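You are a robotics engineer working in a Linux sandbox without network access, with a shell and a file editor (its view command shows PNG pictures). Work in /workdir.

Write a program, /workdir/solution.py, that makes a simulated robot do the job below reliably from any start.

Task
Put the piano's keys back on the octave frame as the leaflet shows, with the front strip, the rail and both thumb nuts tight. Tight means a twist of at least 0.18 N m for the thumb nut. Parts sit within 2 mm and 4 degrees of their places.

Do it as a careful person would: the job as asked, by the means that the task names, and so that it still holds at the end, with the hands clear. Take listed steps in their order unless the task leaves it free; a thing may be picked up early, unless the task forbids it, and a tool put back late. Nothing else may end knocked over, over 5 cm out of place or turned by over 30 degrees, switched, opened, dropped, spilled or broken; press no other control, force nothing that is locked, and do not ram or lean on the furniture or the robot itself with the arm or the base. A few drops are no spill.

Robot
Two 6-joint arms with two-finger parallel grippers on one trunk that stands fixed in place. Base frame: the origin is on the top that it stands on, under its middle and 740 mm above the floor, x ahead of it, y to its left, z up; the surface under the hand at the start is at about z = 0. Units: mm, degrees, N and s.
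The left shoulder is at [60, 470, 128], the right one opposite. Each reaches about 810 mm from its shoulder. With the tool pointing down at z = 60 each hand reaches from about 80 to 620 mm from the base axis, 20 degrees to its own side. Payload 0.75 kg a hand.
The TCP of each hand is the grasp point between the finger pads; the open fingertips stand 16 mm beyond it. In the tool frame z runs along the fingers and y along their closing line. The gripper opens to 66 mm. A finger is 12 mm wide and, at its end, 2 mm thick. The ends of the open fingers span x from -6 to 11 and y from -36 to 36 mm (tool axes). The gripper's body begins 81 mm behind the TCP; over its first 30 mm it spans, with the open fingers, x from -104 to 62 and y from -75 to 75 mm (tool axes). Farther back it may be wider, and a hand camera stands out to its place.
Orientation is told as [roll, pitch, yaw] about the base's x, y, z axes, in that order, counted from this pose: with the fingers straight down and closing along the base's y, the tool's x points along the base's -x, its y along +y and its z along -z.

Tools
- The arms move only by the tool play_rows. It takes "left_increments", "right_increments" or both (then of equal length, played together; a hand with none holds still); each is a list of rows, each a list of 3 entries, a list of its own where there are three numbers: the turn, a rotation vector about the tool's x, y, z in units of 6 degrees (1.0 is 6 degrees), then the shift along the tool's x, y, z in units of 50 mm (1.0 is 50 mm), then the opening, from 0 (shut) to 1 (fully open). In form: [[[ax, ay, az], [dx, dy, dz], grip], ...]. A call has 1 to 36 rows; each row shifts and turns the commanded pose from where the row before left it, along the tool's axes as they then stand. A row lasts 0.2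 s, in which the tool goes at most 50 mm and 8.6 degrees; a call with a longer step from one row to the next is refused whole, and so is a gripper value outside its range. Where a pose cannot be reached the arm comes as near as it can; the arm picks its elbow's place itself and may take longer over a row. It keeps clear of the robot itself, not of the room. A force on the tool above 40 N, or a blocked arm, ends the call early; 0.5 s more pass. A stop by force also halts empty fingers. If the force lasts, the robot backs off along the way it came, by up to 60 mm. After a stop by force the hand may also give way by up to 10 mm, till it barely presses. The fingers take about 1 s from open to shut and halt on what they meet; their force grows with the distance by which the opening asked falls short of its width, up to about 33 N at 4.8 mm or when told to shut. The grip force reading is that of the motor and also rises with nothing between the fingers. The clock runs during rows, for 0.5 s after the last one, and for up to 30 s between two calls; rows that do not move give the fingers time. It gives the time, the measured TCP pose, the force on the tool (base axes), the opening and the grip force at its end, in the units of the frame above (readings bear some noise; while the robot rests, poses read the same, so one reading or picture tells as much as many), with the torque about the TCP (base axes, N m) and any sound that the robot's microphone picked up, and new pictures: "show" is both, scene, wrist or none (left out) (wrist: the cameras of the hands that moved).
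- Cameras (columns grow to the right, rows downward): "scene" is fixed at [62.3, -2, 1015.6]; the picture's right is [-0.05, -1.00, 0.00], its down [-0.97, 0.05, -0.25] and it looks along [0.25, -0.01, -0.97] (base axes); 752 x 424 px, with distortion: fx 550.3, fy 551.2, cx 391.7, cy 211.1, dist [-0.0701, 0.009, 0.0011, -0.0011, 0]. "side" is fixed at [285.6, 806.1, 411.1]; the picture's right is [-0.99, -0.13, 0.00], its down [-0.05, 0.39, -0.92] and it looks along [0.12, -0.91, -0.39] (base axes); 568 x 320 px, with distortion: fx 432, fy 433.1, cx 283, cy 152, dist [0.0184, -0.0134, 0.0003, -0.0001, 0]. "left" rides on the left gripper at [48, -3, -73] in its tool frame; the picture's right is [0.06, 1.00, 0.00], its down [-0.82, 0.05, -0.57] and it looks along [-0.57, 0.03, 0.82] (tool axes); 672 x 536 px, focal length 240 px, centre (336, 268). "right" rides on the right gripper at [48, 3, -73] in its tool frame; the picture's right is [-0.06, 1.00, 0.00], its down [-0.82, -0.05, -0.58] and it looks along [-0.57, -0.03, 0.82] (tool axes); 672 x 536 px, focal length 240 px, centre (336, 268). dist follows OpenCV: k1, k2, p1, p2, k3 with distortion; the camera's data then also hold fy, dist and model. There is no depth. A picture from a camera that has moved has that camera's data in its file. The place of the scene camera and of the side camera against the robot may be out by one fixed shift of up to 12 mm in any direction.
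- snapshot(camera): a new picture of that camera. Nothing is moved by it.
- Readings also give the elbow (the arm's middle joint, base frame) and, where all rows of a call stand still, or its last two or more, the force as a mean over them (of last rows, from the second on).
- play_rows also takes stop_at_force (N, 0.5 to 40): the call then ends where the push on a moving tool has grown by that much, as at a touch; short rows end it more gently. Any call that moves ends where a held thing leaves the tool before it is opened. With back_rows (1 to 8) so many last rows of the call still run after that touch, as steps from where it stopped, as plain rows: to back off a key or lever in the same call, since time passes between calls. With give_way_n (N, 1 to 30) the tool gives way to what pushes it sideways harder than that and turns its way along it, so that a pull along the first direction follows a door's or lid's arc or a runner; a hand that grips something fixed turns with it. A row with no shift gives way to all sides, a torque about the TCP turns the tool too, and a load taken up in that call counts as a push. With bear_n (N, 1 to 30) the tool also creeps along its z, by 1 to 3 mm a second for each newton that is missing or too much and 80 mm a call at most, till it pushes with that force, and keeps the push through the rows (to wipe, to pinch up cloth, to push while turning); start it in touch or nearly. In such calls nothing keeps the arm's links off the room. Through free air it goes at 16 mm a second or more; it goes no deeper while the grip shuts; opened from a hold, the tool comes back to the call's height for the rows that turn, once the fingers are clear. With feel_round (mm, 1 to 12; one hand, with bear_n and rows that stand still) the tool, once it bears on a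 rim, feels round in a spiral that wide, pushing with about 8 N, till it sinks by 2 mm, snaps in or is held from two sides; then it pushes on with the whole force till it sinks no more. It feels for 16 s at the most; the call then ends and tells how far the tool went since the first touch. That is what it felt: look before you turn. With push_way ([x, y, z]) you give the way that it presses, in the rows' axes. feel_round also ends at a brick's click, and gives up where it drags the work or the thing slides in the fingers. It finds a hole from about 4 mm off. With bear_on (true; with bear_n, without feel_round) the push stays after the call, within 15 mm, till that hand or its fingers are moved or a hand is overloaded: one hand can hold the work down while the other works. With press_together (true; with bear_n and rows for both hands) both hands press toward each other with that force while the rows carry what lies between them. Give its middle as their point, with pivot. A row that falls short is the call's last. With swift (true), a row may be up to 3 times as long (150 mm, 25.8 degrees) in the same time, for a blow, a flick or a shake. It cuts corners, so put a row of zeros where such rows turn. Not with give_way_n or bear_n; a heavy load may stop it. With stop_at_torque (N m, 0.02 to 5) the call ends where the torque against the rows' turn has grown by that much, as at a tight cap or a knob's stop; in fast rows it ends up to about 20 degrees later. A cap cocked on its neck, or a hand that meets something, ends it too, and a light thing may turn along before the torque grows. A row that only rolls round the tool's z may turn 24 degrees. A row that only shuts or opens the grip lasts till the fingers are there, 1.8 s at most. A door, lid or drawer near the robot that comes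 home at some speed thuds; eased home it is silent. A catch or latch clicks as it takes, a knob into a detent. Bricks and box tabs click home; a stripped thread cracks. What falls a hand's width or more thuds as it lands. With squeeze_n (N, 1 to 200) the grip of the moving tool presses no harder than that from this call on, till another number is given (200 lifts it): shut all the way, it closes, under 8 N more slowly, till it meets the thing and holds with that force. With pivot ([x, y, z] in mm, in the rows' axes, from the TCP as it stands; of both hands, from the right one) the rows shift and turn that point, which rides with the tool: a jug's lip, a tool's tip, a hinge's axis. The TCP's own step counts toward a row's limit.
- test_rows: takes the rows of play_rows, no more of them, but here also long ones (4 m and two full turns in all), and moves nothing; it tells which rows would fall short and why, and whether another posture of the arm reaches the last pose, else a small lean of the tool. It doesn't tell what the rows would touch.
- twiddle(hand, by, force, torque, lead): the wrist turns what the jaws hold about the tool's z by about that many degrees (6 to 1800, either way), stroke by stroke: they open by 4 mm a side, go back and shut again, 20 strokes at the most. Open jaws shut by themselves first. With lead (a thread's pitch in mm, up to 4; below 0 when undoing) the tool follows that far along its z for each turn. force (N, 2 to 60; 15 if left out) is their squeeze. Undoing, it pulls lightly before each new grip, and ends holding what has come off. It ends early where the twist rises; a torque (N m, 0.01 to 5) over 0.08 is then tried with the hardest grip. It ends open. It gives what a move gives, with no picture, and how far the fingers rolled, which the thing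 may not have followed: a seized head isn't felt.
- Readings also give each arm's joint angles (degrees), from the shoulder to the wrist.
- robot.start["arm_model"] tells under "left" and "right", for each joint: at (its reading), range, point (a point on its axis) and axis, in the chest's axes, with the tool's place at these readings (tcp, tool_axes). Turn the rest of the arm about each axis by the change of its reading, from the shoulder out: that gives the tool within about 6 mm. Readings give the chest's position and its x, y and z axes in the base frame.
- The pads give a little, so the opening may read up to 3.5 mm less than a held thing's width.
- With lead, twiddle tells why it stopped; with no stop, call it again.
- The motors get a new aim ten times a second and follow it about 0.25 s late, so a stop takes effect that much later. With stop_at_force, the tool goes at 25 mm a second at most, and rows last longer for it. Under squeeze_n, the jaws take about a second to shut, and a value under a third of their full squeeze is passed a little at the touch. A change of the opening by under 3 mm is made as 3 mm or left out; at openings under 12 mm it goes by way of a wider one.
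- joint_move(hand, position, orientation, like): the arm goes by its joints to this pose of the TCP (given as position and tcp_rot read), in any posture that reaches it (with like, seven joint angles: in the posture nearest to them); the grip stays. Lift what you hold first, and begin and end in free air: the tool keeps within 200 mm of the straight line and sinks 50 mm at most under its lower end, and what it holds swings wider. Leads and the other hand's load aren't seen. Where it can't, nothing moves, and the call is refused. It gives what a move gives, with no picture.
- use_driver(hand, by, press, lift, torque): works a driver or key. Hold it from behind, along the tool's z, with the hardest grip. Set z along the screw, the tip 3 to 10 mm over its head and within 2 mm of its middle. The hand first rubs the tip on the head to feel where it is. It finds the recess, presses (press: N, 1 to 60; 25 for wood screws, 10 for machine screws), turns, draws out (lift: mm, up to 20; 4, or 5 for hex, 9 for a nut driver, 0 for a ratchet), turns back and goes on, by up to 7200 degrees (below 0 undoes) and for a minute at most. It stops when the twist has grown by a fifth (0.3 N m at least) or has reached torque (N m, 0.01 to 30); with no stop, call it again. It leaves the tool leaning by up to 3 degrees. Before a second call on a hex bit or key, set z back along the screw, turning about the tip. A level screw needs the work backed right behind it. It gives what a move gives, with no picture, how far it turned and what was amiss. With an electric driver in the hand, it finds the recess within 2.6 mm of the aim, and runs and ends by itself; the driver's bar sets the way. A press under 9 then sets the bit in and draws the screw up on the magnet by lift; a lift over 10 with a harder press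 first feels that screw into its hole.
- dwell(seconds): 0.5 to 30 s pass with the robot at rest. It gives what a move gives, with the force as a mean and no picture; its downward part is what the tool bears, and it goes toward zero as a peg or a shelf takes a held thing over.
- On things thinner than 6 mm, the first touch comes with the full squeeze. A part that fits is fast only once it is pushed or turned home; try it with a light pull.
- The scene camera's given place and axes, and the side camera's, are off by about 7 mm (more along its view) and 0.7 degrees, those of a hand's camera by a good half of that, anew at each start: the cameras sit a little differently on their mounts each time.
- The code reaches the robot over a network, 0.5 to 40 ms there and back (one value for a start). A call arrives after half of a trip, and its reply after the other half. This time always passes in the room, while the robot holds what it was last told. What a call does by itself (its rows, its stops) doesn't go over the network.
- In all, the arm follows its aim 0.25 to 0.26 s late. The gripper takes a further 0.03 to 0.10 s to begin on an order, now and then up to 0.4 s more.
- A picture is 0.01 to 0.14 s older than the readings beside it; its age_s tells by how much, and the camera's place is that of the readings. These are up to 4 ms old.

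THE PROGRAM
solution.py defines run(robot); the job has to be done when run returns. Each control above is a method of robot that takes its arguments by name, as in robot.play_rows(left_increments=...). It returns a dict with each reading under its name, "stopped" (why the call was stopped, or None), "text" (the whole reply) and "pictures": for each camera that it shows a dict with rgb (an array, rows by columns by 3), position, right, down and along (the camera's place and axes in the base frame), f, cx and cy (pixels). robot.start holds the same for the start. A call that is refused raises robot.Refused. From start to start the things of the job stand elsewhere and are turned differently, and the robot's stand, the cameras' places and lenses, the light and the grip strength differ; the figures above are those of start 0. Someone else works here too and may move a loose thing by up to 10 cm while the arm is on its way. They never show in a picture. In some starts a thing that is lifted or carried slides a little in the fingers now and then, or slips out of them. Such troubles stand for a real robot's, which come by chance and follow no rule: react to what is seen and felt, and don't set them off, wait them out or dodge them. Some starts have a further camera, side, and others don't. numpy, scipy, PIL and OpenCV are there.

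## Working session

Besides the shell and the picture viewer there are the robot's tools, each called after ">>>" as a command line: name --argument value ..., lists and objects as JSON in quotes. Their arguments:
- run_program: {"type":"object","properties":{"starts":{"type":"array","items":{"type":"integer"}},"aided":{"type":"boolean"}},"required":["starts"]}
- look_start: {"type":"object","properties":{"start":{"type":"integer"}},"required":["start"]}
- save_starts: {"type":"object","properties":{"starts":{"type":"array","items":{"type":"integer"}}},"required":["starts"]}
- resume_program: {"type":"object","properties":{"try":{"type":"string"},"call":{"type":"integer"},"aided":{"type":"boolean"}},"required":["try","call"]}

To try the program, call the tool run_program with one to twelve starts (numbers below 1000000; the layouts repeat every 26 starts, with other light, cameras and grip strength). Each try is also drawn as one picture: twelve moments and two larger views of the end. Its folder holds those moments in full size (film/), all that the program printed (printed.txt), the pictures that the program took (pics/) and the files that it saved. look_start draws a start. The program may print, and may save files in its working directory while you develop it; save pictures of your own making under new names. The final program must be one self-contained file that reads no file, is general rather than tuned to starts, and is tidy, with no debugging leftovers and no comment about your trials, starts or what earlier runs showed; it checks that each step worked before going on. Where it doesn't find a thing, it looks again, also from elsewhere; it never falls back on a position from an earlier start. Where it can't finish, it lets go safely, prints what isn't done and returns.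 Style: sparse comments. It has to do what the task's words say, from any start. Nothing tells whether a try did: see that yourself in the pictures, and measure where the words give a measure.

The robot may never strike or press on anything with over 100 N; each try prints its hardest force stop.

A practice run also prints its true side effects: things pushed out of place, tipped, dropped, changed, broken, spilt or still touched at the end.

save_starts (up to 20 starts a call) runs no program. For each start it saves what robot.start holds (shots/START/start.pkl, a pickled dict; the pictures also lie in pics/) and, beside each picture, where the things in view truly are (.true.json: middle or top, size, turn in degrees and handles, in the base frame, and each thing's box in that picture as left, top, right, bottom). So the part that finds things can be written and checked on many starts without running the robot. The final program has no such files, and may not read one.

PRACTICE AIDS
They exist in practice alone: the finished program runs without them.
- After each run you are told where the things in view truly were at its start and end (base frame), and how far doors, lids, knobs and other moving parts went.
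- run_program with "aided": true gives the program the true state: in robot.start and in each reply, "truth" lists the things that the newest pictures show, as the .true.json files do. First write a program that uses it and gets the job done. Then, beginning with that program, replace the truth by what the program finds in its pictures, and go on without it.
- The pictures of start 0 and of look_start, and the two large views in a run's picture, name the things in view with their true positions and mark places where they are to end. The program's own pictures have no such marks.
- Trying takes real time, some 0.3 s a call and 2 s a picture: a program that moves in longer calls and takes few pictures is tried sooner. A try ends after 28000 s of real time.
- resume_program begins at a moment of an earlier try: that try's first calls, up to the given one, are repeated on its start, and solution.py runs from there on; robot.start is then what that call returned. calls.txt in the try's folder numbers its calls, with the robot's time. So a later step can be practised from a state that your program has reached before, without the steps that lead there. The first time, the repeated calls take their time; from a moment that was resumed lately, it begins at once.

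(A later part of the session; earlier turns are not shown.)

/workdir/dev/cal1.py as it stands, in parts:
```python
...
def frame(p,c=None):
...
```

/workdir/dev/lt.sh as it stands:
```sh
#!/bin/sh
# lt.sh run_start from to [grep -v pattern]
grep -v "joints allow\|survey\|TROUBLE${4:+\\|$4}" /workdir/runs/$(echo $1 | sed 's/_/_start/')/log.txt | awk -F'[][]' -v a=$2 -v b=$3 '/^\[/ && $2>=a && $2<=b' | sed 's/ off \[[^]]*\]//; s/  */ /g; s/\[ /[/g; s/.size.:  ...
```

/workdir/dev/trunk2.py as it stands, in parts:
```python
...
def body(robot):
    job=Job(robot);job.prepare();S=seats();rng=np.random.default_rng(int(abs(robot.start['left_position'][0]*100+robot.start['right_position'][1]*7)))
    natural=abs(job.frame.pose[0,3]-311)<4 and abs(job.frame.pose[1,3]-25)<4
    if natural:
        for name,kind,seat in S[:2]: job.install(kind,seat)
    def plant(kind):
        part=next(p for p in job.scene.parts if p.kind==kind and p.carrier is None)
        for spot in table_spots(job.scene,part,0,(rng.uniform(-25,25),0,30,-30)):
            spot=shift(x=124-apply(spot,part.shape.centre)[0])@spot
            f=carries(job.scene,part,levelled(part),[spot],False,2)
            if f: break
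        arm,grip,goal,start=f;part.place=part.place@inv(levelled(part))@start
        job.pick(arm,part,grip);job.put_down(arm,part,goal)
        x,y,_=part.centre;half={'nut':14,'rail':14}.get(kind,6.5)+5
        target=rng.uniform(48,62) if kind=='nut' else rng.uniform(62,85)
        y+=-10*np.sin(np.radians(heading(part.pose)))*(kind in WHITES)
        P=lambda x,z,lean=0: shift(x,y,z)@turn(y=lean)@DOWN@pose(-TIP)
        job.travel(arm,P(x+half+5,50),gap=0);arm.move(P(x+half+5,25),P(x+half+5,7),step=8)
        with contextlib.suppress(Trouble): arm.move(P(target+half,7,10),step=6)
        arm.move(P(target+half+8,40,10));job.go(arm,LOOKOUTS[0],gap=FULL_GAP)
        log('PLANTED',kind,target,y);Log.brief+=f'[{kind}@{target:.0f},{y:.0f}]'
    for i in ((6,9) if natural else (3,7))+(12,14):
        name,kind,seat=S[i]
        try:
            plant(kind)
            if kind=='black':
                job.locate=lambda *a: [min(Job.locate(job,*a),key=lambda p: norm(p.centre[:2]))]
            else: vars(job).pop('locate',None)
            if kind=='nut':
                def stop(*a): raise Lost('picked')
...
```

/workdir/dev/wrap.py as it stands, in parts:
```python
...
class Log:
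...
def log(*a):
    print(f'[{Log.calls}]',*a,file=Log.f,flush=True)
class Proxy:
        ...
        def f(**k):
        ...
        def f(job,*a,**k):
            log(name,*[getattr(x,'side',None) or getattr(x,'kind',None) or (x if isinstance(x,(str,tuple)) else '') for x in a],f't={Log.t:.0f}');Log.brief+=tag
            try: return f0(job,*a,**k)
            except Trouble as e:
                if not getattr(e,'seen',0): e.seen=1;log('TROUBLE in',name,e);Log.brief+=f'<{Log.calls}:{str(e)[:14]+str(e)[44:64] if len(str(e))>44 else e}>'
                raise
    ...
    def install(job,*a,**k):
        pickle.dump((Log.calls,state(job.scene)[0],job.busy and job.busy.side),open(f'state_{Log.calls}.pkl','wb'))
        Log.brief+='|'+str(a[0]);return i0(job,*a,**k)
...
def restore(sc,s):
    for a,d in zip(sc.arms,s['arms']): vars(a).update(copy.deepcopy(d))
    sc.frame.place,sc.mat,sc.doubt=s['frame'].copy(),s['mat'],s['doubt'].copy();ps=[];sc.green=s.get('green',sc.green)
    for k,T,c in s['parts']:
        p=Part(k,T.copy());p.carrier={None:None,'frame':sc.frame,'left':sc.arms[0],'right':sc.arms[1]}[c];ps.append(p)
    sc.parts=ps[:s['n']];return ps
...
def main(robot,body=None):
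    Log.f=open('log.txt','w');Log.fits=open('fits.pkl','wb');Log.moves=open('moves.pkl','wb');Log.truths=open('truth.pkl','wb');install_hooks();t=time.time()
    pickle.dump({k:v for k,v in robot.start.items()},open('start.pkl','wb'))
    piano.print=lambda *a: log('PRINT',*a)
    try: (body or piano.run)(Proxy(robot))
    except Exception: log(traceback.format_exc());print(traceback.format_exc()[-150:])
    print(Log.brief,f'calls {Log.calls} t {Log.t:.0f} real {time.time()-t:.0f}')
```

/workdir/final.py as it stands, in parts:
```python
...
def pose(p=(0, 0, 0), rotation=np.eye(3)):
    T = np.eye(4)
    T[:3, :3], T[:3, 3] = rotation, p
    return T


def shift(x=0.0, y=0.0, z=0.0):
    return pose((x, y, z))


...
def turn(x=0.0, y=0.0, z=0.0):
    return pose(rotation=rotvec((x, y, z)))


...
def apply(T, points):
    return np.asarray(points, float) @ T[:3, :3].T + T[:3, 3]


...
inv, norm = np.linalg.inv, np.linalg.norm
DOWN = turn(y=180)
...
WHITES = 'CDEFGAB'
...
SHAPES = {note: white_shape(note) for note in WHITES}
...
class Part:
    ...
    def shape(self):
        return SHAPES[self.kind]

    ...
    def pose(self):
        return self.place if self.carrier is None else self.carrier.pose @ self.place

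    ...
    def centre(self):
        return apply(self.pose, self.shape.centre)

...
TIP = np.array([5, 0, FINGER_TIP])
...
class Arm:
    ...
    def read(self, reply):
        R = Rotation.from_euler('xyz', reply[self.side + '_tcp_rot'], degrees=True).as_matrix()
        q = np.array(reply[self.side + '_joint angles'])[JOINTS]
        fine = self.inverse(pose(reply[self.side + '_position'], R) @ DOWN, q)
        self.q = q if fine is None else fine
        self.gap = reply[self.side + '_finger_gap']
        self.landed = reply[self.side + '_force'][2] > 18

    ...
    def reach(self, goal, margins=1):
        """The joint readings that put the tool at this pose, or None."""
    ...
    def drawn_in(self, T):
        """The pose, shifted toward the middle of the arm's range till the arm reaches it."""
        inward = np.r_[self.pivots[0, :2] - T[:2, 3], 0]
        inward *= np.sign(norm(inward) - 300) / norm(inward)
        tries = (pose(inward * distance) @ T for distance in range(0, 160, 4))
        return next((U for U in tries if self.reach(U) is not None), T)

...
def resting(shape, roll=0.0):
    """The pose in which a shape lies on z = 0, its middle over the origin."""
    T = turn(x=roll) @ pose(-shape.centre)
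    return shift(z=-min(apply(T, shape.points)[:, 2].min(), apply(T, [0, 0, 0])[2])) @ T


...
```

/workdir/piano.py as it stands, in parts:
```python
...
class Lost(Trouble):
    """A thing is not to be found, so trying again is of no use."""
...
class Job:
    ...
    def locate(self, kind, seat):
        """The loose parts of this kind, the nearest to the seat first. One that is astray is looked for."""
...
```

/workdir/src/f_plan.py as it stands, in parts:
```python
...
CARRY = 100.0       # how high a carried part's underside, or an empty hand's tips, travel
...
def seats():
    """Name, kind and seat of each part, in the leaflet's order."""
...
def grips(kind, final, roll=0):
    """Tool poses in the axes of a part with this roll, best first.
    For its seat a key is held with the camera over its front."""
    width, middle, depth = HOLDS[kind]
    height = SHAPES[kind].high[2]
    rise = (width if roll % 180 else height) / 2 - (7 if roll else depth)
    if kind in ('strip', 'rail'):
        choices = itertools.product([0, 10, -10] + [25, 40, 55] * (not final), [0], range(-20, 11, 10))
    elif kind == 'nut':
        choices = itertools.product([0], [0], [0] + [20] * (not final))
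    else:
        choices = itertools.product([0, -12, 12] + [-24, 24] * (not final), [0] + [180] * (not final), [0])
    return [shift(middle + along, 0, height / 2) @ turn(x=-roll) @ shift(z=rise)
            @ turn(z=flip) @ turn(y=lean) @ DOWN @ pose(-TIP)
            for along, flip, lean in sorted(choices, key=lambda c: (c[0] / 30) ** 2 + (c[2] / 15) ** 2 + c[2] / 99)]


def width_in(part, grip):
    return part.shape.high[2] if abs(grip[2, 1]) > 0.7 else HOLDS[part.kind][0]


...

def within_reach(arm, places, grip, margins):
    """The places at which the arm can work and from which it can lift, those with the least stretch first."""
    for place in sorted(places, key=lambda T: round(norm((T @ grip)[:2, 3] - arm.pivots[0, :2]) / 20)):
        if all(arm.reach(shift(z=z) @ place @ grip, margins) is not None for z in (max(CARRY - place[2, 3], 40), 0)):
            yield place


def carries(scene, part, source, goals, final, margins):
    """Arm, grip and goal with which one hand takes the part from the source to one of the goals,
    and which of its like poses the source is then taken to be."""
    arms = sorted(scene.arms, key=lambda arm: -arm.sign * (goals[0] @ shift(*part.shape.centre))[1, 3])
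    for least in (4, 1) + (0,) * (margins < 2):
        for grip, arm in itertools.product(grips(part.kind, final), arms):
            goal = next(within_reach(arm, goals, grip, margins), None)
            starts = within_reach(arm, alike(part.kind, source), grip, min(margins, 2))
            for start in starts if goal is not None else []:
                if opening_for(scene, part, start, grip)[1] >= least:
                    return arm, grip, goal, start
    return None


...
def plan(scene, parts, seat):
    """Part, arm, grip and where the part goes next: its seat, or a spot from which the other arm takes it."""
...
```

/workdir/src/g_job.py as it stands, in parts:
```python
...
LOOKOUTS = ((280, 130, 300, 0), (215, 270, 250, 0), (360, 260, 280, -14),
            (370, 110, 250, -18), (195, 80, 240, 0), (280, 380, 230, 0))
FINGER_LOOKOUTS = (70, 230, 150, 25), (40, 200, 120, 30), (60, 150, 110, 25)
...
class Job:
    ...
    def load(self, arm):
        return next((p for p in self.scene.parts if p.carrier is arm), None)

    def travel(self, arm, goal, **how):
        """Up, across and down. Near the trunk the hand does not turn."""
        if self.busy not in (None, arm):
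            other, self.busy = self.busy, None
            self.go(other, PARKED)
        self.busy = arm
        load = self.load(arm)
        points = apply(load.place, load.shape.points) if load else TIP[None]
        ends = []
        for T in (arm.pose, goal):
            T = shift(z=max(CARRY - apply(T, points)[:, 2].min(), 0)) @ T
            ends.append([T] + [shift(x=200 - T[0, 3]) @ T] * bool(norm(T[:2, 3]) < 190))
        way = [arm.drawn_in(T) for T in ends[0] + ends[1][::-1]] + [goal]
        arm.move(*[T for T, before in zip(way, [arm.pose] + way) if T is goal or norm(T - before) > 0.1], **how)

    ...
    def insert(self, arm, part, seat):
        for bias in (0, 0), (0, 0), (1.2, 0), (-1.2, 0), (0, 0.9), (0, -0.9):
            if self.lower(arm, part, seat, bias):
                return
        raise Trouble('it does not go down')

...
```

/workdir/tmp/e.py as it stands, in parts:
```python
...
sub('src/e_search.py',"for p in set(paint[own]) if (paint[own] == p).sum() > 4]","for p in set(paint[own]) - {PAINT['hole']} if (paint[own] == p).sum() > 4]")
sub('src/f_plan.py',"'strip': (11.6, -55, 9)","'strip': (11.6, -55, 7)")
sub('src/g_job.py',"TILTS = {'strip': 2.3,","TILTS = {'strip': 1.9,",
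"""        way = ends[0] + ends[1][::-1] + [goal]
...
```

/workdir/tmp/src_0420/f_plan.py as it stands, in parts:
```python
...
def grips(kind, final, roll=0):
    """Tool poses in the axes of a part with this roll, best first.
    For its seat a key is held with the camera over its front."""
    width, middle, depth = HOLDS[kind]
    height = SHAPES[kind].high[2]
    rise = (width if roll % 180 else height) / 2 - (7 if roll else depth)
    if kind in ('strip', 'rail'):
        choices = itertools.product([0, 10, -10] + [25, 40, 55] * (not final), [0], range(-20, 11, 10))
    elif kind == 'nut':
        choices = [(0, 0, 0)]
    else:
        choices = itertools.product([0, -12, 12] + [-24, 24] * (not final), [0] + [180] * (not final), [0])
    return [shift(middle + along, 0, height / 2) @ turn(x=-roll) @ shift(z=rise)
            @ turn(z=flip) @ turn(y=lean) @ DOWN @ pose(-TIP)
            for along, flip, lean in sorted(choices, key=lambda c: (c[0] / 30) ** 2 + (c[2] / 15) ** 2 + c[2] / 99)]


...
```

```bash
cd /workdir; cp tmp/final_040.py solution.py; sh dev/lt.sh 042_705 108 150 | cut -c1-200 | head -70; sed -n 1,133p src/e_search.py
```

```text
[110] fit r fr 0.00 B 0.00 [131.4 -3.6 77.7]
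[110] fit r fr 0.00 B 0.00 [131.4 -3.6 77.7]
[112] fit r fr 0.83 [179.5 -4.8 239.6]
[112] give_up_on B t=200
[114] push right B t=218
[119] fit r fr 0.84 [175.5 6.9 218.8]
[119] give_up_on B t=237
[122] push left B t=258
[127] fit l fr 0.92 [174.1 25.1 224.1]
[127] give_up_on B t=275
[129] push left B t=291
[134] fit l fr 0.95 [176.4 43.8 220.7]
[136] fit l fr 0.96 [179.1 44.8 242.7]
[136] FALLEN B 1 -> B [83.4 39.7 7.3] r 3 p -12 y 117 17s
[136] m0.71 sh0.65 ex0.40 n826 B [81.1 75.2 54.8] r -6 p 12 y -63
[136] m0.66 sh0.66 ex0.41 n832 B [83 73.1 62.4] r -6 p 19 y -64
[136] m0.68 sh0.62 ex0.36 n840 B [78.8 77.8 48.3] r -6 p -1 y -62
[138] fit l fr 0.92 [168.7 -25.8 200.6]
[140] fit l fr 0.97 [171 107.6 202.5]
[142] fit l fr 0.93 [169.9 41.3 200.7]
[142] FALLEN B 3 -> None 24s
[142] m0.52 sh0.56 ex0.26 n3408 B [78.4 69.4 9.8] r 1 p -1 y -62
[142] m0.52 sh0.56 ex0.26 n3414 B [78.4 69.4 10] r 1 p -0 y -62
[142] m0.51 sh0.57 ex0.26 n3408 B [78.4 69.3 9.9] r 1 p -0 y -62
[144] fit l fr 0.91 [369.8 111.1 249.5]
[144] FALLEN B 1 -> None 20s
[144] m1.00 sh0.96 ex0.51 n69 B [315.7 104.4 39.9] r -0 p -2 y -0
[144] m1.00 sh0.99 ex0.07 n526 B [312.8 105.1 52.5] r -1 p 2 y -0
[144] m1.00 sh0.99 ex0.06 n552 B [310.6 105.7 62.7] r -1 p 5 y -0
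[147] fit r fr 0.92 [368.8 -115.9 250.4]
[147] FALLEN B 1 -> None 21s
[147] m0.99 sh0.82 ex0.04 n676 B [318.4 -168.5 46] r -2 p 9 y -2
[147] m0.84 sh0.82 ex0.04 n691 B [317.4 -168.2 47] r -3 p 3 y -1
[147] m0.98 sh0.83 ex0.03 n674 B [319.8 -170.5 37] r -1 p 4 y -1
[150] fit l fr 0.95 [199.1 77.8 232.6]
[150] FALLEN B 1 -> None 17s
[150] m0.99 sh0.87 ex0.05 n380 B [323.4 191.2 24.9] r -0 p 1 y 1
[150] m1.00 sh0.91 ex0.80 n14 B [316.4 76 36.7] r -6 p 0 y 1
[150] m0.86 sh0.91 ex0.24 n48 B [313.9 77.1 28.7] r 1 p 11 y 3
# ---------------------------------------------------------------- finding things

CELL = 2.5
STOCK = {**dict.fromkeys(WHITES, 1), 'black': 5, 'nut': 2, 'rail': 1, 'strip': 1}


def level_grid(centre, half, z):
    y, x = np.mgrid[-half:half + 1, -half:half + 1] * CELL
    return np.dstack([x + centre[0], y + centre[1], z + 0 * x])


def resting(shape, roll=0.0):
    """The pose in which a shape lies on z = 0, its middle over the origin."""
    T = turn(x=roll) @ pose(-shape.centre)
    return shift(z=-min(apply(T, shape.points)[:, 2].min(), apply(T, [0, 0, 0])[2])) @ T


def lies_flat(part):
    return part.pose[2, 2] > 0.995 and part.pose[2, 3] < MAT_TOP + 5


def tipped(part):
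    return part.pose[2, 2] < 0.85 if part.kind == 'nut' else quarter_roll(part.pose) != 0


def top_faces(solids):
    """The two main paints that these (shape, pose) show from above: name, mask and heights on a grid."""
    half = int(max(norm(apply(T, shape.points)[:, :2], axis=1).max() for shape, T in solids) / CELL) + 5
    eye = np.array([0, 0, 1e5])
    rays = (level_grid((0, 0), half, 0).reshape(-1, 3) - eye) / 1e5
    depths, paints = np.array([shape.cast(T, eye, rays) for shape, T in solids]).transpose(1, 0, 2)
    heights = (1e5 - depths.min(0)).reshape(2 * half + 1, -1).clip(0)
    paints = np.where(heights > 0, paints[depths.argmin(0), np.arange(len(rays))].reshape(heights.shape), -1)
    areas = np.bincount(paints[paints >= 0].astype(int))
    return [(list(PAINTS)[p], (paints == p).astype(np.float32), heights)
            for p in np.argsort(-areas)[:2] if areas[p] > 0.12 * areas.max()]


def proposals(view, solids, ground, headings, count, radius=340, least=0.38):
    """Poses, best first, at which the top faces of these (shape, pose) show."""
    centre, layers = view.T[:2, 3] + view.T[:2, 2] * radius / 4, []
    for name, inside, heights in top_faces(solids):
        half = len(inside) // 2
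        ring = cv2.dilate(inside, np.ones((9, 9))) - cv2.dilate(inside, np.ones((3, 3)))
        grid = level_grid(centre, int(radius / CELL), ground + np.median(heights[inside > 0]))
        layers.append((view.likeness(grid, name), inside / inside.sum() - 0.8 * ring / ring.sum()))
    scores = []
    for angle in headings:
        M = cv2.getRotationMatrix2D((half, half), -angle, 1)
        maps = [cv2.filter2D(likeness, -1, cv2.warpAffine(kernel, M, kernel.shape),
                             borderType=cv2.BORDER_CONSTANT) for likeness, kernel in layers]
        scores.append(np.prod(np.maximum(maps, 0), 0) ** (1 / len(maps)))
    best, which = np.max(scores, 0), np.argmax(scores, 0)
    grid = level_grid(centre, int(radius / CELL), ground)
    for _ in range(count):
        at = np.unravel_index(best.argmax(), best.shape)
        if best[at] < least:
            return
        T = pose(grid[at]) @ turn(z=headings[which[at]])
        yield T.copy()
        best[(abs(apply(inv(T), grid)[..., :2]) < [half * CELL / 2, 11]).all(2)] = 0


def note_misfits(view, T):
    """How unlike each white key the one at this pose looks: by its dot, and by where its head sits."""
    across = np.linspace(-20, 20, 41)
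    x, y = np.meshgrid(np.linspace(-157, -139, 7), across)
    head = view.likeness(apply(T, np.dstack([x, y, 19.8 + 0 * x])), 'white').mean(1)
    head = np.convolve(head, np.hanning(31) / 15, 'same')
    middle = across[head.argmax()]
    x, y = np.mgrid[-5:5:7j, -5:5:7j]
    white = np.median(view.colours(apply(T, np.dstack([x - 148, y + middle, 19.8 + 0 * x])))[0], (0, 1))
    r, a = np.mgrid[2:7:6j, 0:6.1:20j]
    dot, shown = view.colours(apply(T, np.dstack([DOT_X + r * np.cos(a), middle + r * np.sin(a), 19.8 + 0 * r])))
    if shown.mean() < 0.6 or head.max() < 0.4 or T[2, 2] < 0.8:
        return np.zeros(len(WHITES))
    tints = np.vstack([dot[shown].mean(0) - white, COLOURS[[PAINT[n] for n in WHITES]] - COLOURS[PAINT['white']]])
    tints = np.c_[tints - tints.mean(1, keepdims=True), 0.3 * tints.mean(1)]
    tints /= norm(tints, axis=1, keepdims=True) + 1e-6
    misfits = (norm(tints[1:] - tints[0], axis=1) / 0.15) ** 2 + ((middle - np.array([*HEAD_Y.values()])) / 2) ** 2
    return np.minimum(misfits - misfits.min(), 20) * (200 / norm(view.T[:3, 3] - apply(T, [DOT_X, 0, 0]))) ** 3


def name_keys(scene, view):
    """Shares out the free notes among the loose white keys."""
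    keys = [p for p in scene.parts if p.kind in WHITES and p.carrier is None]
    free = [i for i, note in enumerate(WHITES) if all(p.kind != note for p in scene.parts if p.carrier)]
    for key in keys:
        others = [thing for thing in scene.things_for(view) if thing is not key]
        misfits = note_misfits(view.without(others), key.pose)
        if misfits.any():
            key.misfits = 0.8 * key.misfits + misfits
    if keys:
        for i, k in zip(*linear_sum_assignment([key.misfits[free] for key in keys])):
            keys[i].kind = WHITES[free[k]]


def find_frame(scene, view):
    frame = scene.frame
    seated = [p for p in scene.parts if p.carrier is frame]
    solids = [(frame.shape, np.eye(4))] + [(p.shape, p.place) for p in seated]
    for T in proposals(view, solids, 0, np.arange(-60, 61, 3), 3):
        moved = np.r_[T[:2, 3] - frame.pose[:2, 3], heading(T) - heading(frame.pose)]
        match = scene.fit(view, {frame: (5, 5, 0.01, 0.01, 0.01, 2)}, [frame] + seated, moved, rough=False)
        if match.get(frame, 0) > scene.enough:
            return True
    return False


def find_mat(scene, view):
    """Widens the mat's rectangle to the green that this picture shows."""
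    grid = level_grid(view.T[:2, 3], 160, MAT_TOP)
    green = cv2.blur(view.likeness(grid, 'mat'), (3, 3)) > 0.5
    green = cv2.morphologyEx(green.astype(np.uint8), cv2.MORPH_OPEN, np.ones((5, 5)))
    scene.green = np.vstack([scene.green, grid[green > 0]])
    if len(scene.green) > 500:
        centre, size, angle = cv2.minAreaRect(scene.green[:, :2].astype(np.float32))
        quarter = round(angle / 90)
        scene.mat = shift(*centre) @ turn(z=angle - 90 * quarter), np.roll(size, quarter) / 2


def find_tint(scene, view):
    """Learns the camera's colour cast from the table round the mat and from the frame's plate."""
    uv = view.pixels(3)
    depth, paint, _ = scene.cast(view, uv, scene.things_for(view))
    near = scene.on_mat(view.T[:3, 3] + view.rays(uv) * depth[:, None], 60)
    off = view.raw_log[uv[:, 1], uv[:, 0]] - COLOURS[paint]
    samples = [(off - off.mean(1, keepdims=True))[near & (paint == PAINT[name])] for name in ('table', 'plate')]
    if min(map(len, samples)) > 100:
        view.arm.tints.append(0.75 * np.mean([np.median(sample, axis=0) for sample in samples], axis=0))
        view.remove_tint()
```

View /workdir/runs/042_start2088/film.png

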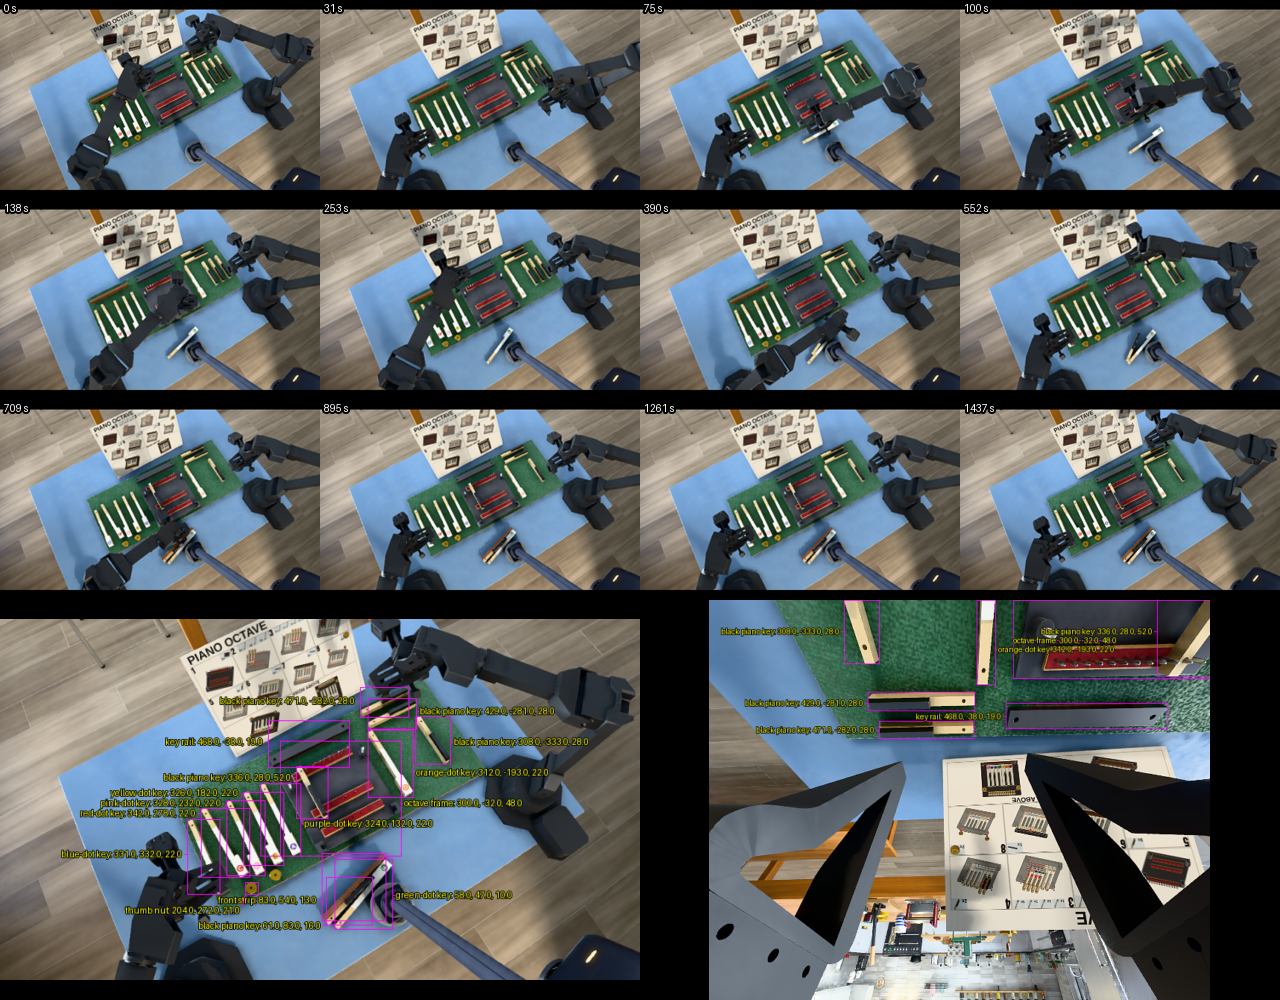

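```bash
cd /workdir; export OMP_NUM_THREADS=1; cp tmp/src_0420/f_plan.py tmp/src_0420/g_job.py src/; python - <<'E'
def sub(p,*pairs):
    s=open(p).read()
    for a,b in pairs:
        assert s.count(a)==1,a
        s=s.replace(a,b)
    open(p,'w').write(s)
sub('src/f_plan.py',
("""        choices = [(0, 0, 0)]
""","""        choices = itertools.product([0], [0], [0] + [20] * (not final))
"""),
('''def width_in(part, grip):''','''def end_grips(kind):
    """Grips at a key's ends, for one that lies too near the trunk to be taken by its middle."""
    places = {**dict.fromkeys(WHITES, [(3, 8)]), 'black': [(-122, 21), (3, 8)]}.get(kind, [])
    return [shift(x, 0, z) @ turn(z=flip) @ DOWN @ pose(-TIP) for x, z in places for flip in (0, 180)]


def width_in(part, grip):'''),
('''def within_reach(arm, places, grip, margins):''','''def turning_place(T):
    """Where the hand takes up this attitude: near the trunk it has no room to turn."""
    return shift(x=200 - T[0, 3]) @ T if norm(T[:2, 3]) < 190 else T


def within_reach(arm, places, grip, margins):'''),
("""        if all(arm.reach(shift(z=z) @ place @ grip, margins) is not None for z in (max(CARRY - place[2, 3], 40), 0)):
            yield place
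""","""        above = shift(z=max(CARRY - place[2, 3], 40)) @ place @ grip
        if (all(arm.reach(T, margins) is not None for T in (above, place @ grip))
                and arm.reach(arm.drawn_in(turning_place(above))) is not None):
            yield place
"""),
("""    for least in (4, 1) + (0,) * (margins < 2):
        for grip, arm in itertools.product(grips(part.kind, final), arms):
""","""    cramped = not final and norm(apply(source, part.shape.centre)[:2]) < 125
    for least in (4, 1) + (0,) * (margins < 2):
        for grip, arm in itertools.product(grips(part.kind, final) + end_grips(part.kind) * bool(cramped), arms):
"""))
sub('src/g_job.py',
("""(195, 80, 240, 0), (280, 380, 230, 0))""","""(195, 80, 240, 0), (280, 380, 230, 0), (130, 130, 240, 0))"""),
('''"""Up, across and down. Near the trunk the hand does not turn."""''','''"""Up, across and down."""'''),
("""        ends = []
        for T in (arm.pose, goal):
            T = shift(z=max(CARRY - apply(T, points)[:, 2].min(), 0)) @ T
            ends.append([T] + [shift(x=200 - T[0, 3]) @ T] * bool(norm(T[:2, 3]) < 190))
        way = [arm.drawn_in(T) for T in ends[0] + ends[1][::-1]] + [goal]
""","""        here, there = (shift(z=max(CARRY - apply(T, points)[:, 2].min(), 0)) @ T for T in (arm.pose, goal))
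        way = [arm.drawn_in(T) for T in (here, turning_place(here), turning_place(there), there)] + [goal]
"""))
E
./build.sh; diff tmp/final_040.py final.py
cat > tmp/planmap.py <<'E'
import sys,glob,pickle,time;sys.path.insert(0,'/workdir/dev')
from wrap import *
class R: pass
d='runs/042_start'+sys.argv[1];r=R();r.start=pickle.load(open(d+'/start.pkl','rb'))
st=sorted(glob.glob(d+'/state_*.pkl'),key=lambda f:int(f.split('_')[-1][:-4]));s=pickle.load(open(st[0],'rb'))[1]
for i,kind,seat in [(i,*seats()[i][1:]) for i in eval(sys.argv[2])]:
  t=time.time()
  for x in (60,75,95):
    line=''
    for y in range(-60,61,20):
        job=Job(r);restore(job.scene,s);sc=job.scene
        sc.parts=[p for p in sc.parts if p.centre[0]>170]
        p=Part(kind,shift(x,y)@turn(z=90)@resting(SHAPES[kind]));sc.parts.append(p)
        try: o=plan(sc,[p],seat);line+=f' {o[1].side[0]}{apply(o[2],TIP)[0]:4.0f}{"F" if o[4] else " "}'
        except Trouble: line+='   --   '[:7]
    print(kind,x,line,f'{time.time()-t:.0f}s',flush=True)
E
(timeout 100 python tmp/planmap.py 2088 "[1,12]" > tmp/m0.txt 2>&1 &); timeout 100 python tmp/planmap.py 2095 "[7,14]"; cat tmp/m0.txt
```

```text
274a275,278
> # The hand's outline, as far as it has to keep clear of the trunk.
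> HAND_RIM = np.array([(x, side * y, z) for side in (-1, 1) for x, y, z in (
>     (-87, 16, -155), (-20, 70, -95), (27, 72, -165), (45, 10, -130), (28, 25, 16), (3, 66, 16))])
> TRUNK_RADIUS = 35
356,357c360,363
<         barred = margins > 1.5 and any(abs(q - other).max() < 12 for other in self.barred)
<         return q if (room > JOINT_MARGIN * margins).all() and foot_room > 2 * margins and not barred else None
---
>         trunk_room = norm(apply(self.forward(q)[0], HAND_RIM)[:, :2], axis=1).min() - TRUNK_RADIUS
>         refusals = sum(abs(q - other).max() < 12 for other in self.barred)
>         clear = foot_room > 2 * margins and trunk_room > 8 * (margins - 1.5) and refusals * (margins - 1) < 1
>         return q if clear and (room > JOINT_MARGIN * margins).all() else None
1165c1171
<         choices = [(0, 0, 0)]
---
>         choices = itertools.product([0], [0], [0] + [20] * (not final))
1172a1179,1184
> def end_grips(kind):
>     """Grips at a key's ends, for one that lies too near the trunk to be taken by its middle."""
>     places = {**dict.fromkeys(WHITES, [(3, 8)]), 'black': [(-122, 21), (3, 8)]}.get(kind, [])
>     return [shift(x, 0, z) @ turn(z=flip) @ DOWN @ pose(-TIP) for x, z in places for flip in (0, 180)]
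> 
> 
1191a1204,1208
> def turning_place(T):
>     """Where the hand takes up this attitude: near the trunk it has no room to turn."""
>     return shift(x=200 - T[0, 3]) @ T if norm(T[:2, 3]) < 190 else T
> 
> 
1195c1212,1214
<         if all(arm.reach(shift(z=z) @ place @ grip, margins) is not None for z in (max(CARRY - place[2, 3], 40), 0)):
---
>         above = shift(z=max(CARRY - place[2, 3], 40)) @ place @ grip
>         if (all(arm.reach(T, margins) is not None for T in (above, place @ grip))
>                 and arm.reach(arm.drawn_in(turning_place(above))) is not None):
1202a1222
>     cramped = not final and norm(apply(source, part.shape.centre)[:2]) < 125
1204c1224
<         for grip, arm in itertools.product(grips(part.kind, final), arms):
---
>         for grip, arm in itertools.product(grips(part.kind, final) + end_grips(part.kind) * bool(cramped), arms):
1301c1321
<             (370, 110, 250, -18), (195, 80, 240, 0), (280, 380, 230, 0))
---
>             (370, 110, 250, -18), (195, 80, 240, 0), (280, 380, 230, 0), (130, 130, 240, 0))
1340c1360
<         """Up, across and down. Near the trunk the hand does not turn."""
---
>         """Up, across and down."""
1347,1351c1367,1368
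<         ends = []
<         for T in (arm.pose, goal):
<             T = shift(z=max(CARRY - apply(T, points)[:, 2].min(), 0)) @ T
<             ends.append([T] + [shift(x=200 - T[0, 3]) @ T] * bool(norm(T[:2, 3]) < 190))
<         way = [arm.drawn_in(T) for T in ends[0] + ends[1][::-1]] + [goal]
---
>         here, there = (shift(z=max(CARRY - apply(T, points)[:, 2].min(), 0)) @ T for T in (arm.pose, goal))
>         way = [arm.drawn_in(T) for T in (here, turning_place(here), turning_place(there), there)] + [goal]
black 60  l -80  r -80  l-104  r-122  r   3  l   3  r -56  1s
black 75  r -80  l -80  r-104  r-122  r   3  l   3  r -56  3s
black 95  r -80  r -80  l -92  r-122  r   3  l   3  l -68  4s
nut 60  l  -1F r  -1  r  -1  r  -1  r  -1  r  -1  l  -1F 2s
nut 75  l  -1F l  -1F l  -1F l  -1F l  -1F l  -1F l  -1F 2s
nut 95  l  -1F l  -1F l  -1F l  -1F l  -1F l  -1F l  -1F 2s
D 60  r -95F r-107F l   3  l   3  l   3  l   3  r -83F 1s
D 75  r -95F r-119  l   3  l   3  l   3  l   3  l -83  3s
D 95  r -95F r-107F l-119  l   3  l   3  l -71  r -83F 4s
strip 60  r -55F r -55F r -45F r -65F l -55F l -55F l -55F 0s
strip 75  r -55F r -55F r -55F r -65F l -55F l -55F l -55F 1s
strip 95  r -55F r -55F r -55F l -55F l -55F l -55F l -55F 1s
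```

```bash
cd /workdir; export OMP_NUM_THREADS=1; python - <<'E'
def sub(p,*pairs):
    s=open(p).read()
    for a,b in pairs:
        assert s.count(a)==1,a
        s=s.replace(a,b)
    open(p,'w').write(s)
sub('src/f_plan.py',
("""    cramped = not final and norm(apply(source, part.shape.centre)[:2]) < 125
""","""    choices = grips(part.kind, final)
    # Held by its end, a key must not be turned round: it would swing into the trunk.
    if not final and norm(apply(source, part.shape.centre)[:2]) < 125 and goals[0][:3, 0] @ source[:3, 0] > 0:
        choices += end_grips(part.kind)
"""),
("""itertools.product(grips(part.kind, final) + end_grips(part.kind) * bool(cramped), arms):""","""itertools.product(choices, arms):"""))
s=open('dev/trunk2.py').read()
a=s.index("    natural=");b=s.index("    def plant")
s=s[:a]+"""    t0=time.time();sp0=job.search_places;job.search_places=lambda: itertools.islice(sp0(),4)
    v0=job.view
    def view(arm):
        if time.time()-t0>560: raise Lost('time')
        return v0(arm)
    job.view=view
"""+s[b:]
a=s.index("    for i in ((6,9)")
s=s[:a]+"""    try:
        for i in [(3,8),(7,1),(6,9),(9,4)][int(abs(job.frame.pose[0,3]-305)<3)*0+int(job.frame.pose[1,3]>0)+2*int(job.frame.pose[0,3]>305)]:
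            name,kind,seat=S[i];plant(kind)
            job.locate=lambda *a: [min(Job.locate(job,*a),key=lambda p: norm(p.centre[:2]))]
            job.install(kind,seat)
    except Trouble as e: log('FAILED',e);Log.brief+=f'!!{e}'
def run(robot): main(robot,body)
"""
s=s.replace("(rng.uniform(-25,25),0,30,-30)","(rng.uniform(-10,10),0,20,-20,30)").replace("spot=shift(x=124-","spot=shift(x=128-")
open('dev/trunk2.py','w').write(s)
E
./build.sh; (timeout 100 python tmp/planmap.py 2088 "[1]" > tmp/m0.txt 2>&1 &); timeout 100 python tmp/planmap.py 2095 "[7]"; sleep 2; cat tmp/m0.txt; (python tmp/planreg.py 0 > tmp/reg0.txt 2>&1 &) ; timeout 400 python tmp/planreg.py 1 > tmp/reg1.txt 2>&1; sleep 2; grep -h DIFF tmp/reg0.txt tmp/reg1.txt; wc -l tmp/reg?.txt; cat dev/trunk2.py | tail -32; cp dev/trunk2.py solution.py
```

```text
black 60  l -80  r -80  l-104  r-122  r   3  l   3  r -56  2s
black 75  r -80  l -80  r-104  r-122  r   3  l   3  r -56  3s
black 95  r -80  r -80  l -92  r-122  r   3  l   3  l -68  4s
D 60  r -95F r-107F l   3  l   3  l   3  l   3  r -83F 1s
D 75  r -95F r-119  l   3  l   3  l   3  l   3  l -83  3s
D 95  r -95F r-107F l-119  l   3  l   3  l -71  r -83F 4s
16 036_start588  DIFF key D D@[120, 42] DIFF key F F@[121, 42] DIFF key C# black@[122, 54] DIFF key D# black@[123, 54] DIFF key F# black@[123, 54] nut@[110, 4]
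13 036_start585  DIFF key D D@[118, 42] DIFF key C# black@[121, 54] DIFF key D# black@[121, 54] nut@[108, 4]
  12 tmp/reg0.txt
  13 tmp/reg1.txt
  25 total
from wrap import *
def body(robot):
    job=Job(robot);job.prepare();S=seats();rng=np.random.default_rng(int(abs(robot.start['left_position'][0]*100+robot.start['right_position'][1]*7)))
    t0=time.time();sp0=job.search_places;job.search_places=lambda: itertools.islice(sp0(),4)
    v0=job.view
    def view(arm):
        if time.time()-t0>560: raise Lost('time')
        return v0(arm)
    job.view=view
    def plant(kind):
        part=next(p for p in job.scene.parts if p.kind==kind and p.carrier is None)
        for spot in table_spots(job.scene,part,0,(rng.uniform(-10,10),0,20,-20,30)):
            spot=shift(x=128-apply(spot,part.shape.centre)[0])@spot
            f=carries(job.scene,part,levelled(part),[spot],False,2)
            if f: break
        arm,grip,goal,start=f;part.place=part.place@inv(levelled(part))@start
        job.pick(arm,part,grip);job.put_down(arm,part,goal)
        x,y,_=part.centre;half={'nut':14,'rail':14}.get(kind,6.5)+5
        target=rng.uniform(48,62) if kind=='nut' else rng.uniform(62,85)
        y+=-10*np.sin(np.radians(heading(part.pose)))*(kind in WHITES)
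        P=lambda x,z,lean=0: shift(x,y,z)@turn(y=lean)@DOWN@pose(-TIP)
        job.travel(arm,P(x+half+5,50),gap=0);arm.move(P(x+half+5,25),P(x+half+5,7),step=8)
        with contextlib.suppress(Trouble): arm.move(P(target+half,7,10),step=6)
        arm.move(P(target+half+8,40,10));job.go(arm,LOOKOUTS[0],gap=FULL_GAP)
        log('PLANTED',kind,target,y);Log.brief+=f'[{kind}@{target:.0f},{y:.0f}]'
    try:
        for i in [(3,8),(7,1),(6,9),(9,4)][int(abs(job.frame.pose[0,3]-305)<3)*0+int(job.frame.pose[1,3]>0)+2*int(job.frame.pose[0,3]>305)]:
            name,kind,seat=S[i];plant(kind)
            job.locate=lambda *a: [min(Job.locate(job,*a),key=lambda p: norm(p.centre[:2]))]
            job.install(kind,seat)
    except Trouble as e: log('FAILED',e);Log.brief+=f'!!{e}'
def run(robot): main(robot,body)
```

>>> run_program --starts '[2109,2127,2114,2121]'

```text
start 2109: the program ran to its end; ended at 297 s after 146 calls; force stops 0; side effects: none; picture: runs/043_start2109/film.png
truly, at the start (base frame, mm): octave frame middle [311.0, 25.0, 48.0], turned -91.0 degrees; red-dot key middle [334.0, 340.0, 22.0], turned -91.0 degrees; black piano key middle [326.0, -233.0, 28.0], turned -91.0 degrees; orange-dot key middle [326.0, -135.0, 22.0], turned -91.0 degrees; black piano key middle [325.0, -275.0, 28.0], turned -91.0 degrees; yellow-dot key middle [332.0, 240.0, 22.0], turned -91.0 degrees; green-dot key middle [325.0, -185.0, 22.0], turned -91.0 degrees; black piano key middle [324.0, -317.0, 28.0], turned -91.0 degrees; blue-dot key middle [335.0, 390.0, 22.0], turned -91.0 degrees; black piano key middle [445.0, -221.0, 28.0], turned -1.0 degrees; purple-dot key middle [332.0, 190.0, 22.0], turned -91.0 degrees; black piano key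 middle [487.0, -222.0, 28.0], turned -1.0 degrees; pink-dot key middle [333.0, 290.0, 22.0], turned -91.0 degrees; front strip middle [483.0, 287.0, 25.0], turned -91.0 degrees; key rail middle [479.0, 22.0, 19.0], turned -91.0 degrees; thumb nut middle [198.0, 339.0, 21.0], turned -131.0 degrees
truly, at the end (base frame, mm): octave frame middle [311.0, 25.0, 48.0], turned -91.0 degrees; red-dot key middle [334.0, 340.0, 22.0], turned -91.0 degrees; black piano key middle [344.0, 15.0, 52.0], turned -91.0 degrees; orange-dot key middle [326.0, -135.0, 22.0], turned -91.0 degrees; black piano key middle [325.0, -275.0, 28.0], turned -91.0 degrees; yellow-dot key middle [332.0, 240.0, 22.0], turned -91.0 degrees; green-dot key middle [325.0, -185.0, 22.0], turned -91.0 degrees; black piano key middle [324.0, -317.0, 28.0], turned -91.0 degrees; blue-dot key middle [319.0, 1.0, 46.0], turned -91.0 degrees; black piano key middle [445.0, -221.0, 28.0], turned -1.0 degrees; purple-dot key middle [332.0, 190.0, 22.0], turned -91.0 degrees; black piano key middle [487.0, -222.0, 28.0], turned -1.0 degrees; pink-dot key middle [333.0, 290.0, 22.0], turned -91.0 degrees; front strip middle [483.0, 287.0, 25.0], turned -91.0 degrees; key rail middle [479.0, 22.0, 19.0], turned -91.0 degrees; thumb nut middle [198.0, 339.0, 21.0], turned -131.0 degrees
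sssssspd[black@82,11]|black p<39:it is not where it was>spdpLcpd[G@81,-5]|G p<105:it is not where it was>spdpLc calls 146 t 297 real 479

start 2127: the program ran to its end; ended at 335 s after 164 calls; force stops 0; side effects: none; picture: runs/043_start2127/film.png
truly, at the start (base frame, mm): octave frame middle [310.0, -21.0, 48.0], turned -88.0 degrees; red-dot key middle [318.0, 294.0, 22.0], turned -88.0 degrees; black piano key middle [338.0, -279.0, 28.0], turned -88.0 degrees; orange-dot key middle [334.0, -181.0, 22.0], turned -88.0 degrees; black piano key middle [340.0, -321.0, 28.0], turned -88.0 degrees; yellow-dot key middle [321.0, 194.0, 22.0], turned -88.0 degrees; green-dot key middle [336.0, -231.0, 22.0], turned -88.0 degrees; black piano key middle [341.0, -363.0, 28.0], turned -88.0 degrees; blue-dot key middle [316.0, 344.0, 22.0], turned -88.0 degrees; black piano key middle [457.0, -261.0, 28.0], turned 2.0 degrees; purple-dot key middle [323.0, 144.0, 22.0], turned -88.0 degrees; black piano key middle [499.0, -259.0, 28.0], turned 2.0 degrees; pink-dot key middle [319.0, 244.0, 22.0], turned -88.0 degrees; front strip middle [469.0, 249.0, 25.0], turned -88.0 degrees; key rail middle [478.0, -16.0, 19.0], turned -88.0 degrees; thumb nut middle [193.0, 275.0, 21.0], turned -88.0 degrees
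truly, at the end (base frame, mm): octave frame middle [310.0, -21.0, 48.0], turned -88.0 degrees; red-dot key middle [318.0, 294.0, 22.0], turned -88.0 degrees; black piano key middle [338.0, -279.0, 28.0], turned -88.0 degrees; orange-dot key middle [334.0, -181.0, 22.0], turned -88.0 degrees; black piano key middle [340.0, -321.0, 28.0], turned -88.0 degrees; yellow-dot key middle [321.0, 194.0, 22.0], turned -88.0 degrees; green-dot key middle [336.0, -231.0, 22.0], turned -88.0 degrees; black piano key middle [345.0, -28.0, 52.0], turned -88.0 degrees; blue-dot key middle [316.0, 344.0, 22.0], turned -88.0 degrees; black piano key middle [457.0, -261.0, 28.0], turned 2.0 degrees; purple-dot key middle [323.0, 144.0, 22.0], turned -88.0 degrees; black piano key middle [499.0, -259.0, 28.0], turned 2.0 degrees; pink-dot key middle [320.0, -91.0, 46.0], turned -88.0 degrees; front strip middle [469.0, 249.0, 25.0], turned -88.0 degrees; key rail middle [478.0, -16.0, 19.0], turned -88.0 degrees; thumb nut middle [193.0, 275.0, 21.0], turned -88.0 degrees
sssssspd[B@66,7]|B p<42:it is not where it was>spdpLcpd[black@76,28]|black p<108:it is not where it was>spd<119:the left arm s hand): the held thi>spdpLc calls 164 t 335 real 554

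start 2114: the program ran to its end; ended at 309 s after 157 calls; force stops 0; side effects: none; picture: runs/043_start2114/film.png
truly, at the start (base frame, mm): octave frame middle [300.0, -32.0, 48.0], turned -92.0 degrees; red-dot key middle [342.0, 278.0, 22.0], turned -87.0 degrees; black piano key middle [310.0, -291.0, 28.0], turned -92.0 degrees; orange-dot key middle [312.0, -193.0, 22.0], turned -92.0 degrees; black piano key middle [308.0, -333.0, 28.0], turned -92.0 degrees; yellow-dot key middle [326.0, 182.0, 22.0], turned -92.0 degrees; green-dot key middle [311.0, -243.0, 22.0], turned -92.0 degrees; black piano key middle [307.0, -375.0, 28.0], turned -92.0 degrees; blue-dot key middle [331.0, 332.0, 22.0], turned -92.0 degrees; black piano key middle [429.0, -281.0, 28.0], turned -2.0 degrees; purple-dot key middle [324.0, 132.0, 22.0], turned -92.0 degrees; black piano key middle [471.0, -282.0, 28.0], turned -2.0 degrees; pink-dot key middle [328.0, 232.0, 22.0], turned -92.0 degrees; front strip middle [478.0, 227.0, 25.0], turned -92.0 degrees; key rail middle [468.0, -38.0, 19.0], turned -92.0 degrees; thumb nut middle [204.0, 272.0, 21.0], turned -92.0 degrees
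truly, at the end (base frame, mm): octave frame middle [300.0, -32.0, 48.0], turned -92.0 degrees; red-dot key middle [342.0, 278.0, 22.0], turned -87.0 degrees; black piano key middle [310.0, -291.0, 28.0], turned -92.0 degrees; orange-dot key middle [312.0, -193.0, 22.0], turned -92.0 degrees; black piano key middle [308.0, -333.0, 28.0], turned -92.0 degrees; yellow-dot key middle [326.0, 182.0, 22.0], turned -92.0 degrees; green-dot key middle [308.0, -33.0, 46.0], turned -92.0 degrees; black piano key middle [335.0, -1.0, 52.0], turned -92.0 degrees; blue-dot key middle [331.0, 332.0, 22.0], turned -92.0 degrees; black piano key middle [429.0, -281.0, 28.0], turned -2.0 degrees; purple-dot key middle [324.0, 132.0, 22.0], turned -92.0 degrees; black piano key middle [471.0, -282.0, 28.0], turned -2.0 degrees; pink-dot key middle [328.0, 232.0, 22.0], turned -92.0 degrees; front strip middle [478.0, 227.0, 25.0], turned -92.0 degrees; key rail middle [468.0, -38.0, 19.0], turned -92.0 degrees; thumb nut middle [204.0, 272.0, 21.0], turned -92.0 degrees
sssssspd[F@62,1]|F p<39:it is not where it was>spdpLcpd[black@79,27]|black p<114:it is not where it was>spdpLc calls 157 t 309 real 523

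start 2121: the program ran to its end; ended at 194 s after 50 calls; force stops 0; side effects: none; picture: runs/043_start2121/film.png
truly, at the start (base frame, mm): octave frame middle [300.0, 20.0, 48.0], turned -89.0 degrees; red-dot key middle [312.0, 336.0, 22.0], turned -89.0 degrees; black piano key middle [324.0, -237.0, 28.0], turned -89.0 degrees; orange-dot key middle [321.0, -139.0, 22.0], turned -89.0 degrees; black piano key middle [324.0, -279.0, 28.0], turned -89.0 degrees; yellow-dot key middle [314.0, 236.0, 22.0], turned -89.0 degrees; green-dot key middle [322.0, -189.0, 22.0], turned -89.0 degrees; black piano key middle [325.0, -321.0, 28.0], turned -89.0 degrees; blue-dot key middle [311.0, 386.0, 22.0], turned -89.0 degrees; black piano key middle [442.0, -221.0, 28.0], turned 1.0 degrees; purple-dot key middle [315.0, 186.0, 22.0], turned -89.0 degrees; black piano key middle [484.0, -220.0, 28.0], turned 1.0 degrees; pink-dot key middle [313.0, 286.0, 22.0], turned -89.0 degrees; front strip middle [463.0, 288.0, 25.0], turned -89.0 degrees; key rail middle [468.0, 24.0, 19.0], turned -89.0 degrees; thumb nut middle [177.0, 324.0, 21.0], turned 68.0 degrees
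truly, at the end (base frame, mm): octave frame middle [300.0, 20.0, 48.0], turned -89.0 degrees; red-dot key middle [312.0, 336.0, 22.0], turned -89.0 degrees; black piano key middle [70.0, 12.0, 16.0], turned 22.0 degrees; orange-dot key middle [321.0, -139.0, 22.0], turned -89.0 degrees; black piano key middle [324.0, -279.0, 28.0], turned -89.0 degrees; yellow-dot key middle [314.0, 236.0, 22.0], turned -89.0 degrees; green-dot key middle [322.0, -189.0, 22.0], turned -89.0 degrees; black piano key middle [325.0, -321.0, 28.0], turned -89.0 degrees; blue-dot key middle [311.0, 386.0, 22.0], turned -89.0 degrees; black piano key middle [442.0, -221.0, 28.0], turned 1.0 degrees; purple-dot key middle [315.0, 186.0, 22.0], turned -89.0 degrees; black piano key middle [484.0, -220.0, 28.0], turned 1.0 degrees; pink-dot key middle [313.0, 286.0, 22.0], turned -89.0 degrees; front strip middle [463.0, 288.0, 25.0], turned -89.0 degrees; key rail middle [468.0, 24.0, 19.0], turned -89.0 degrees; thumb nut middle [177.0, 324.0, 21.0], turned 68.0 degrees
sssssspd[black@67,23]|black p<39:it is not where it was>ssss<50:it is nowhere to be seen>!!it is nowhere to be seen calls 50 t 194 real 339
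```

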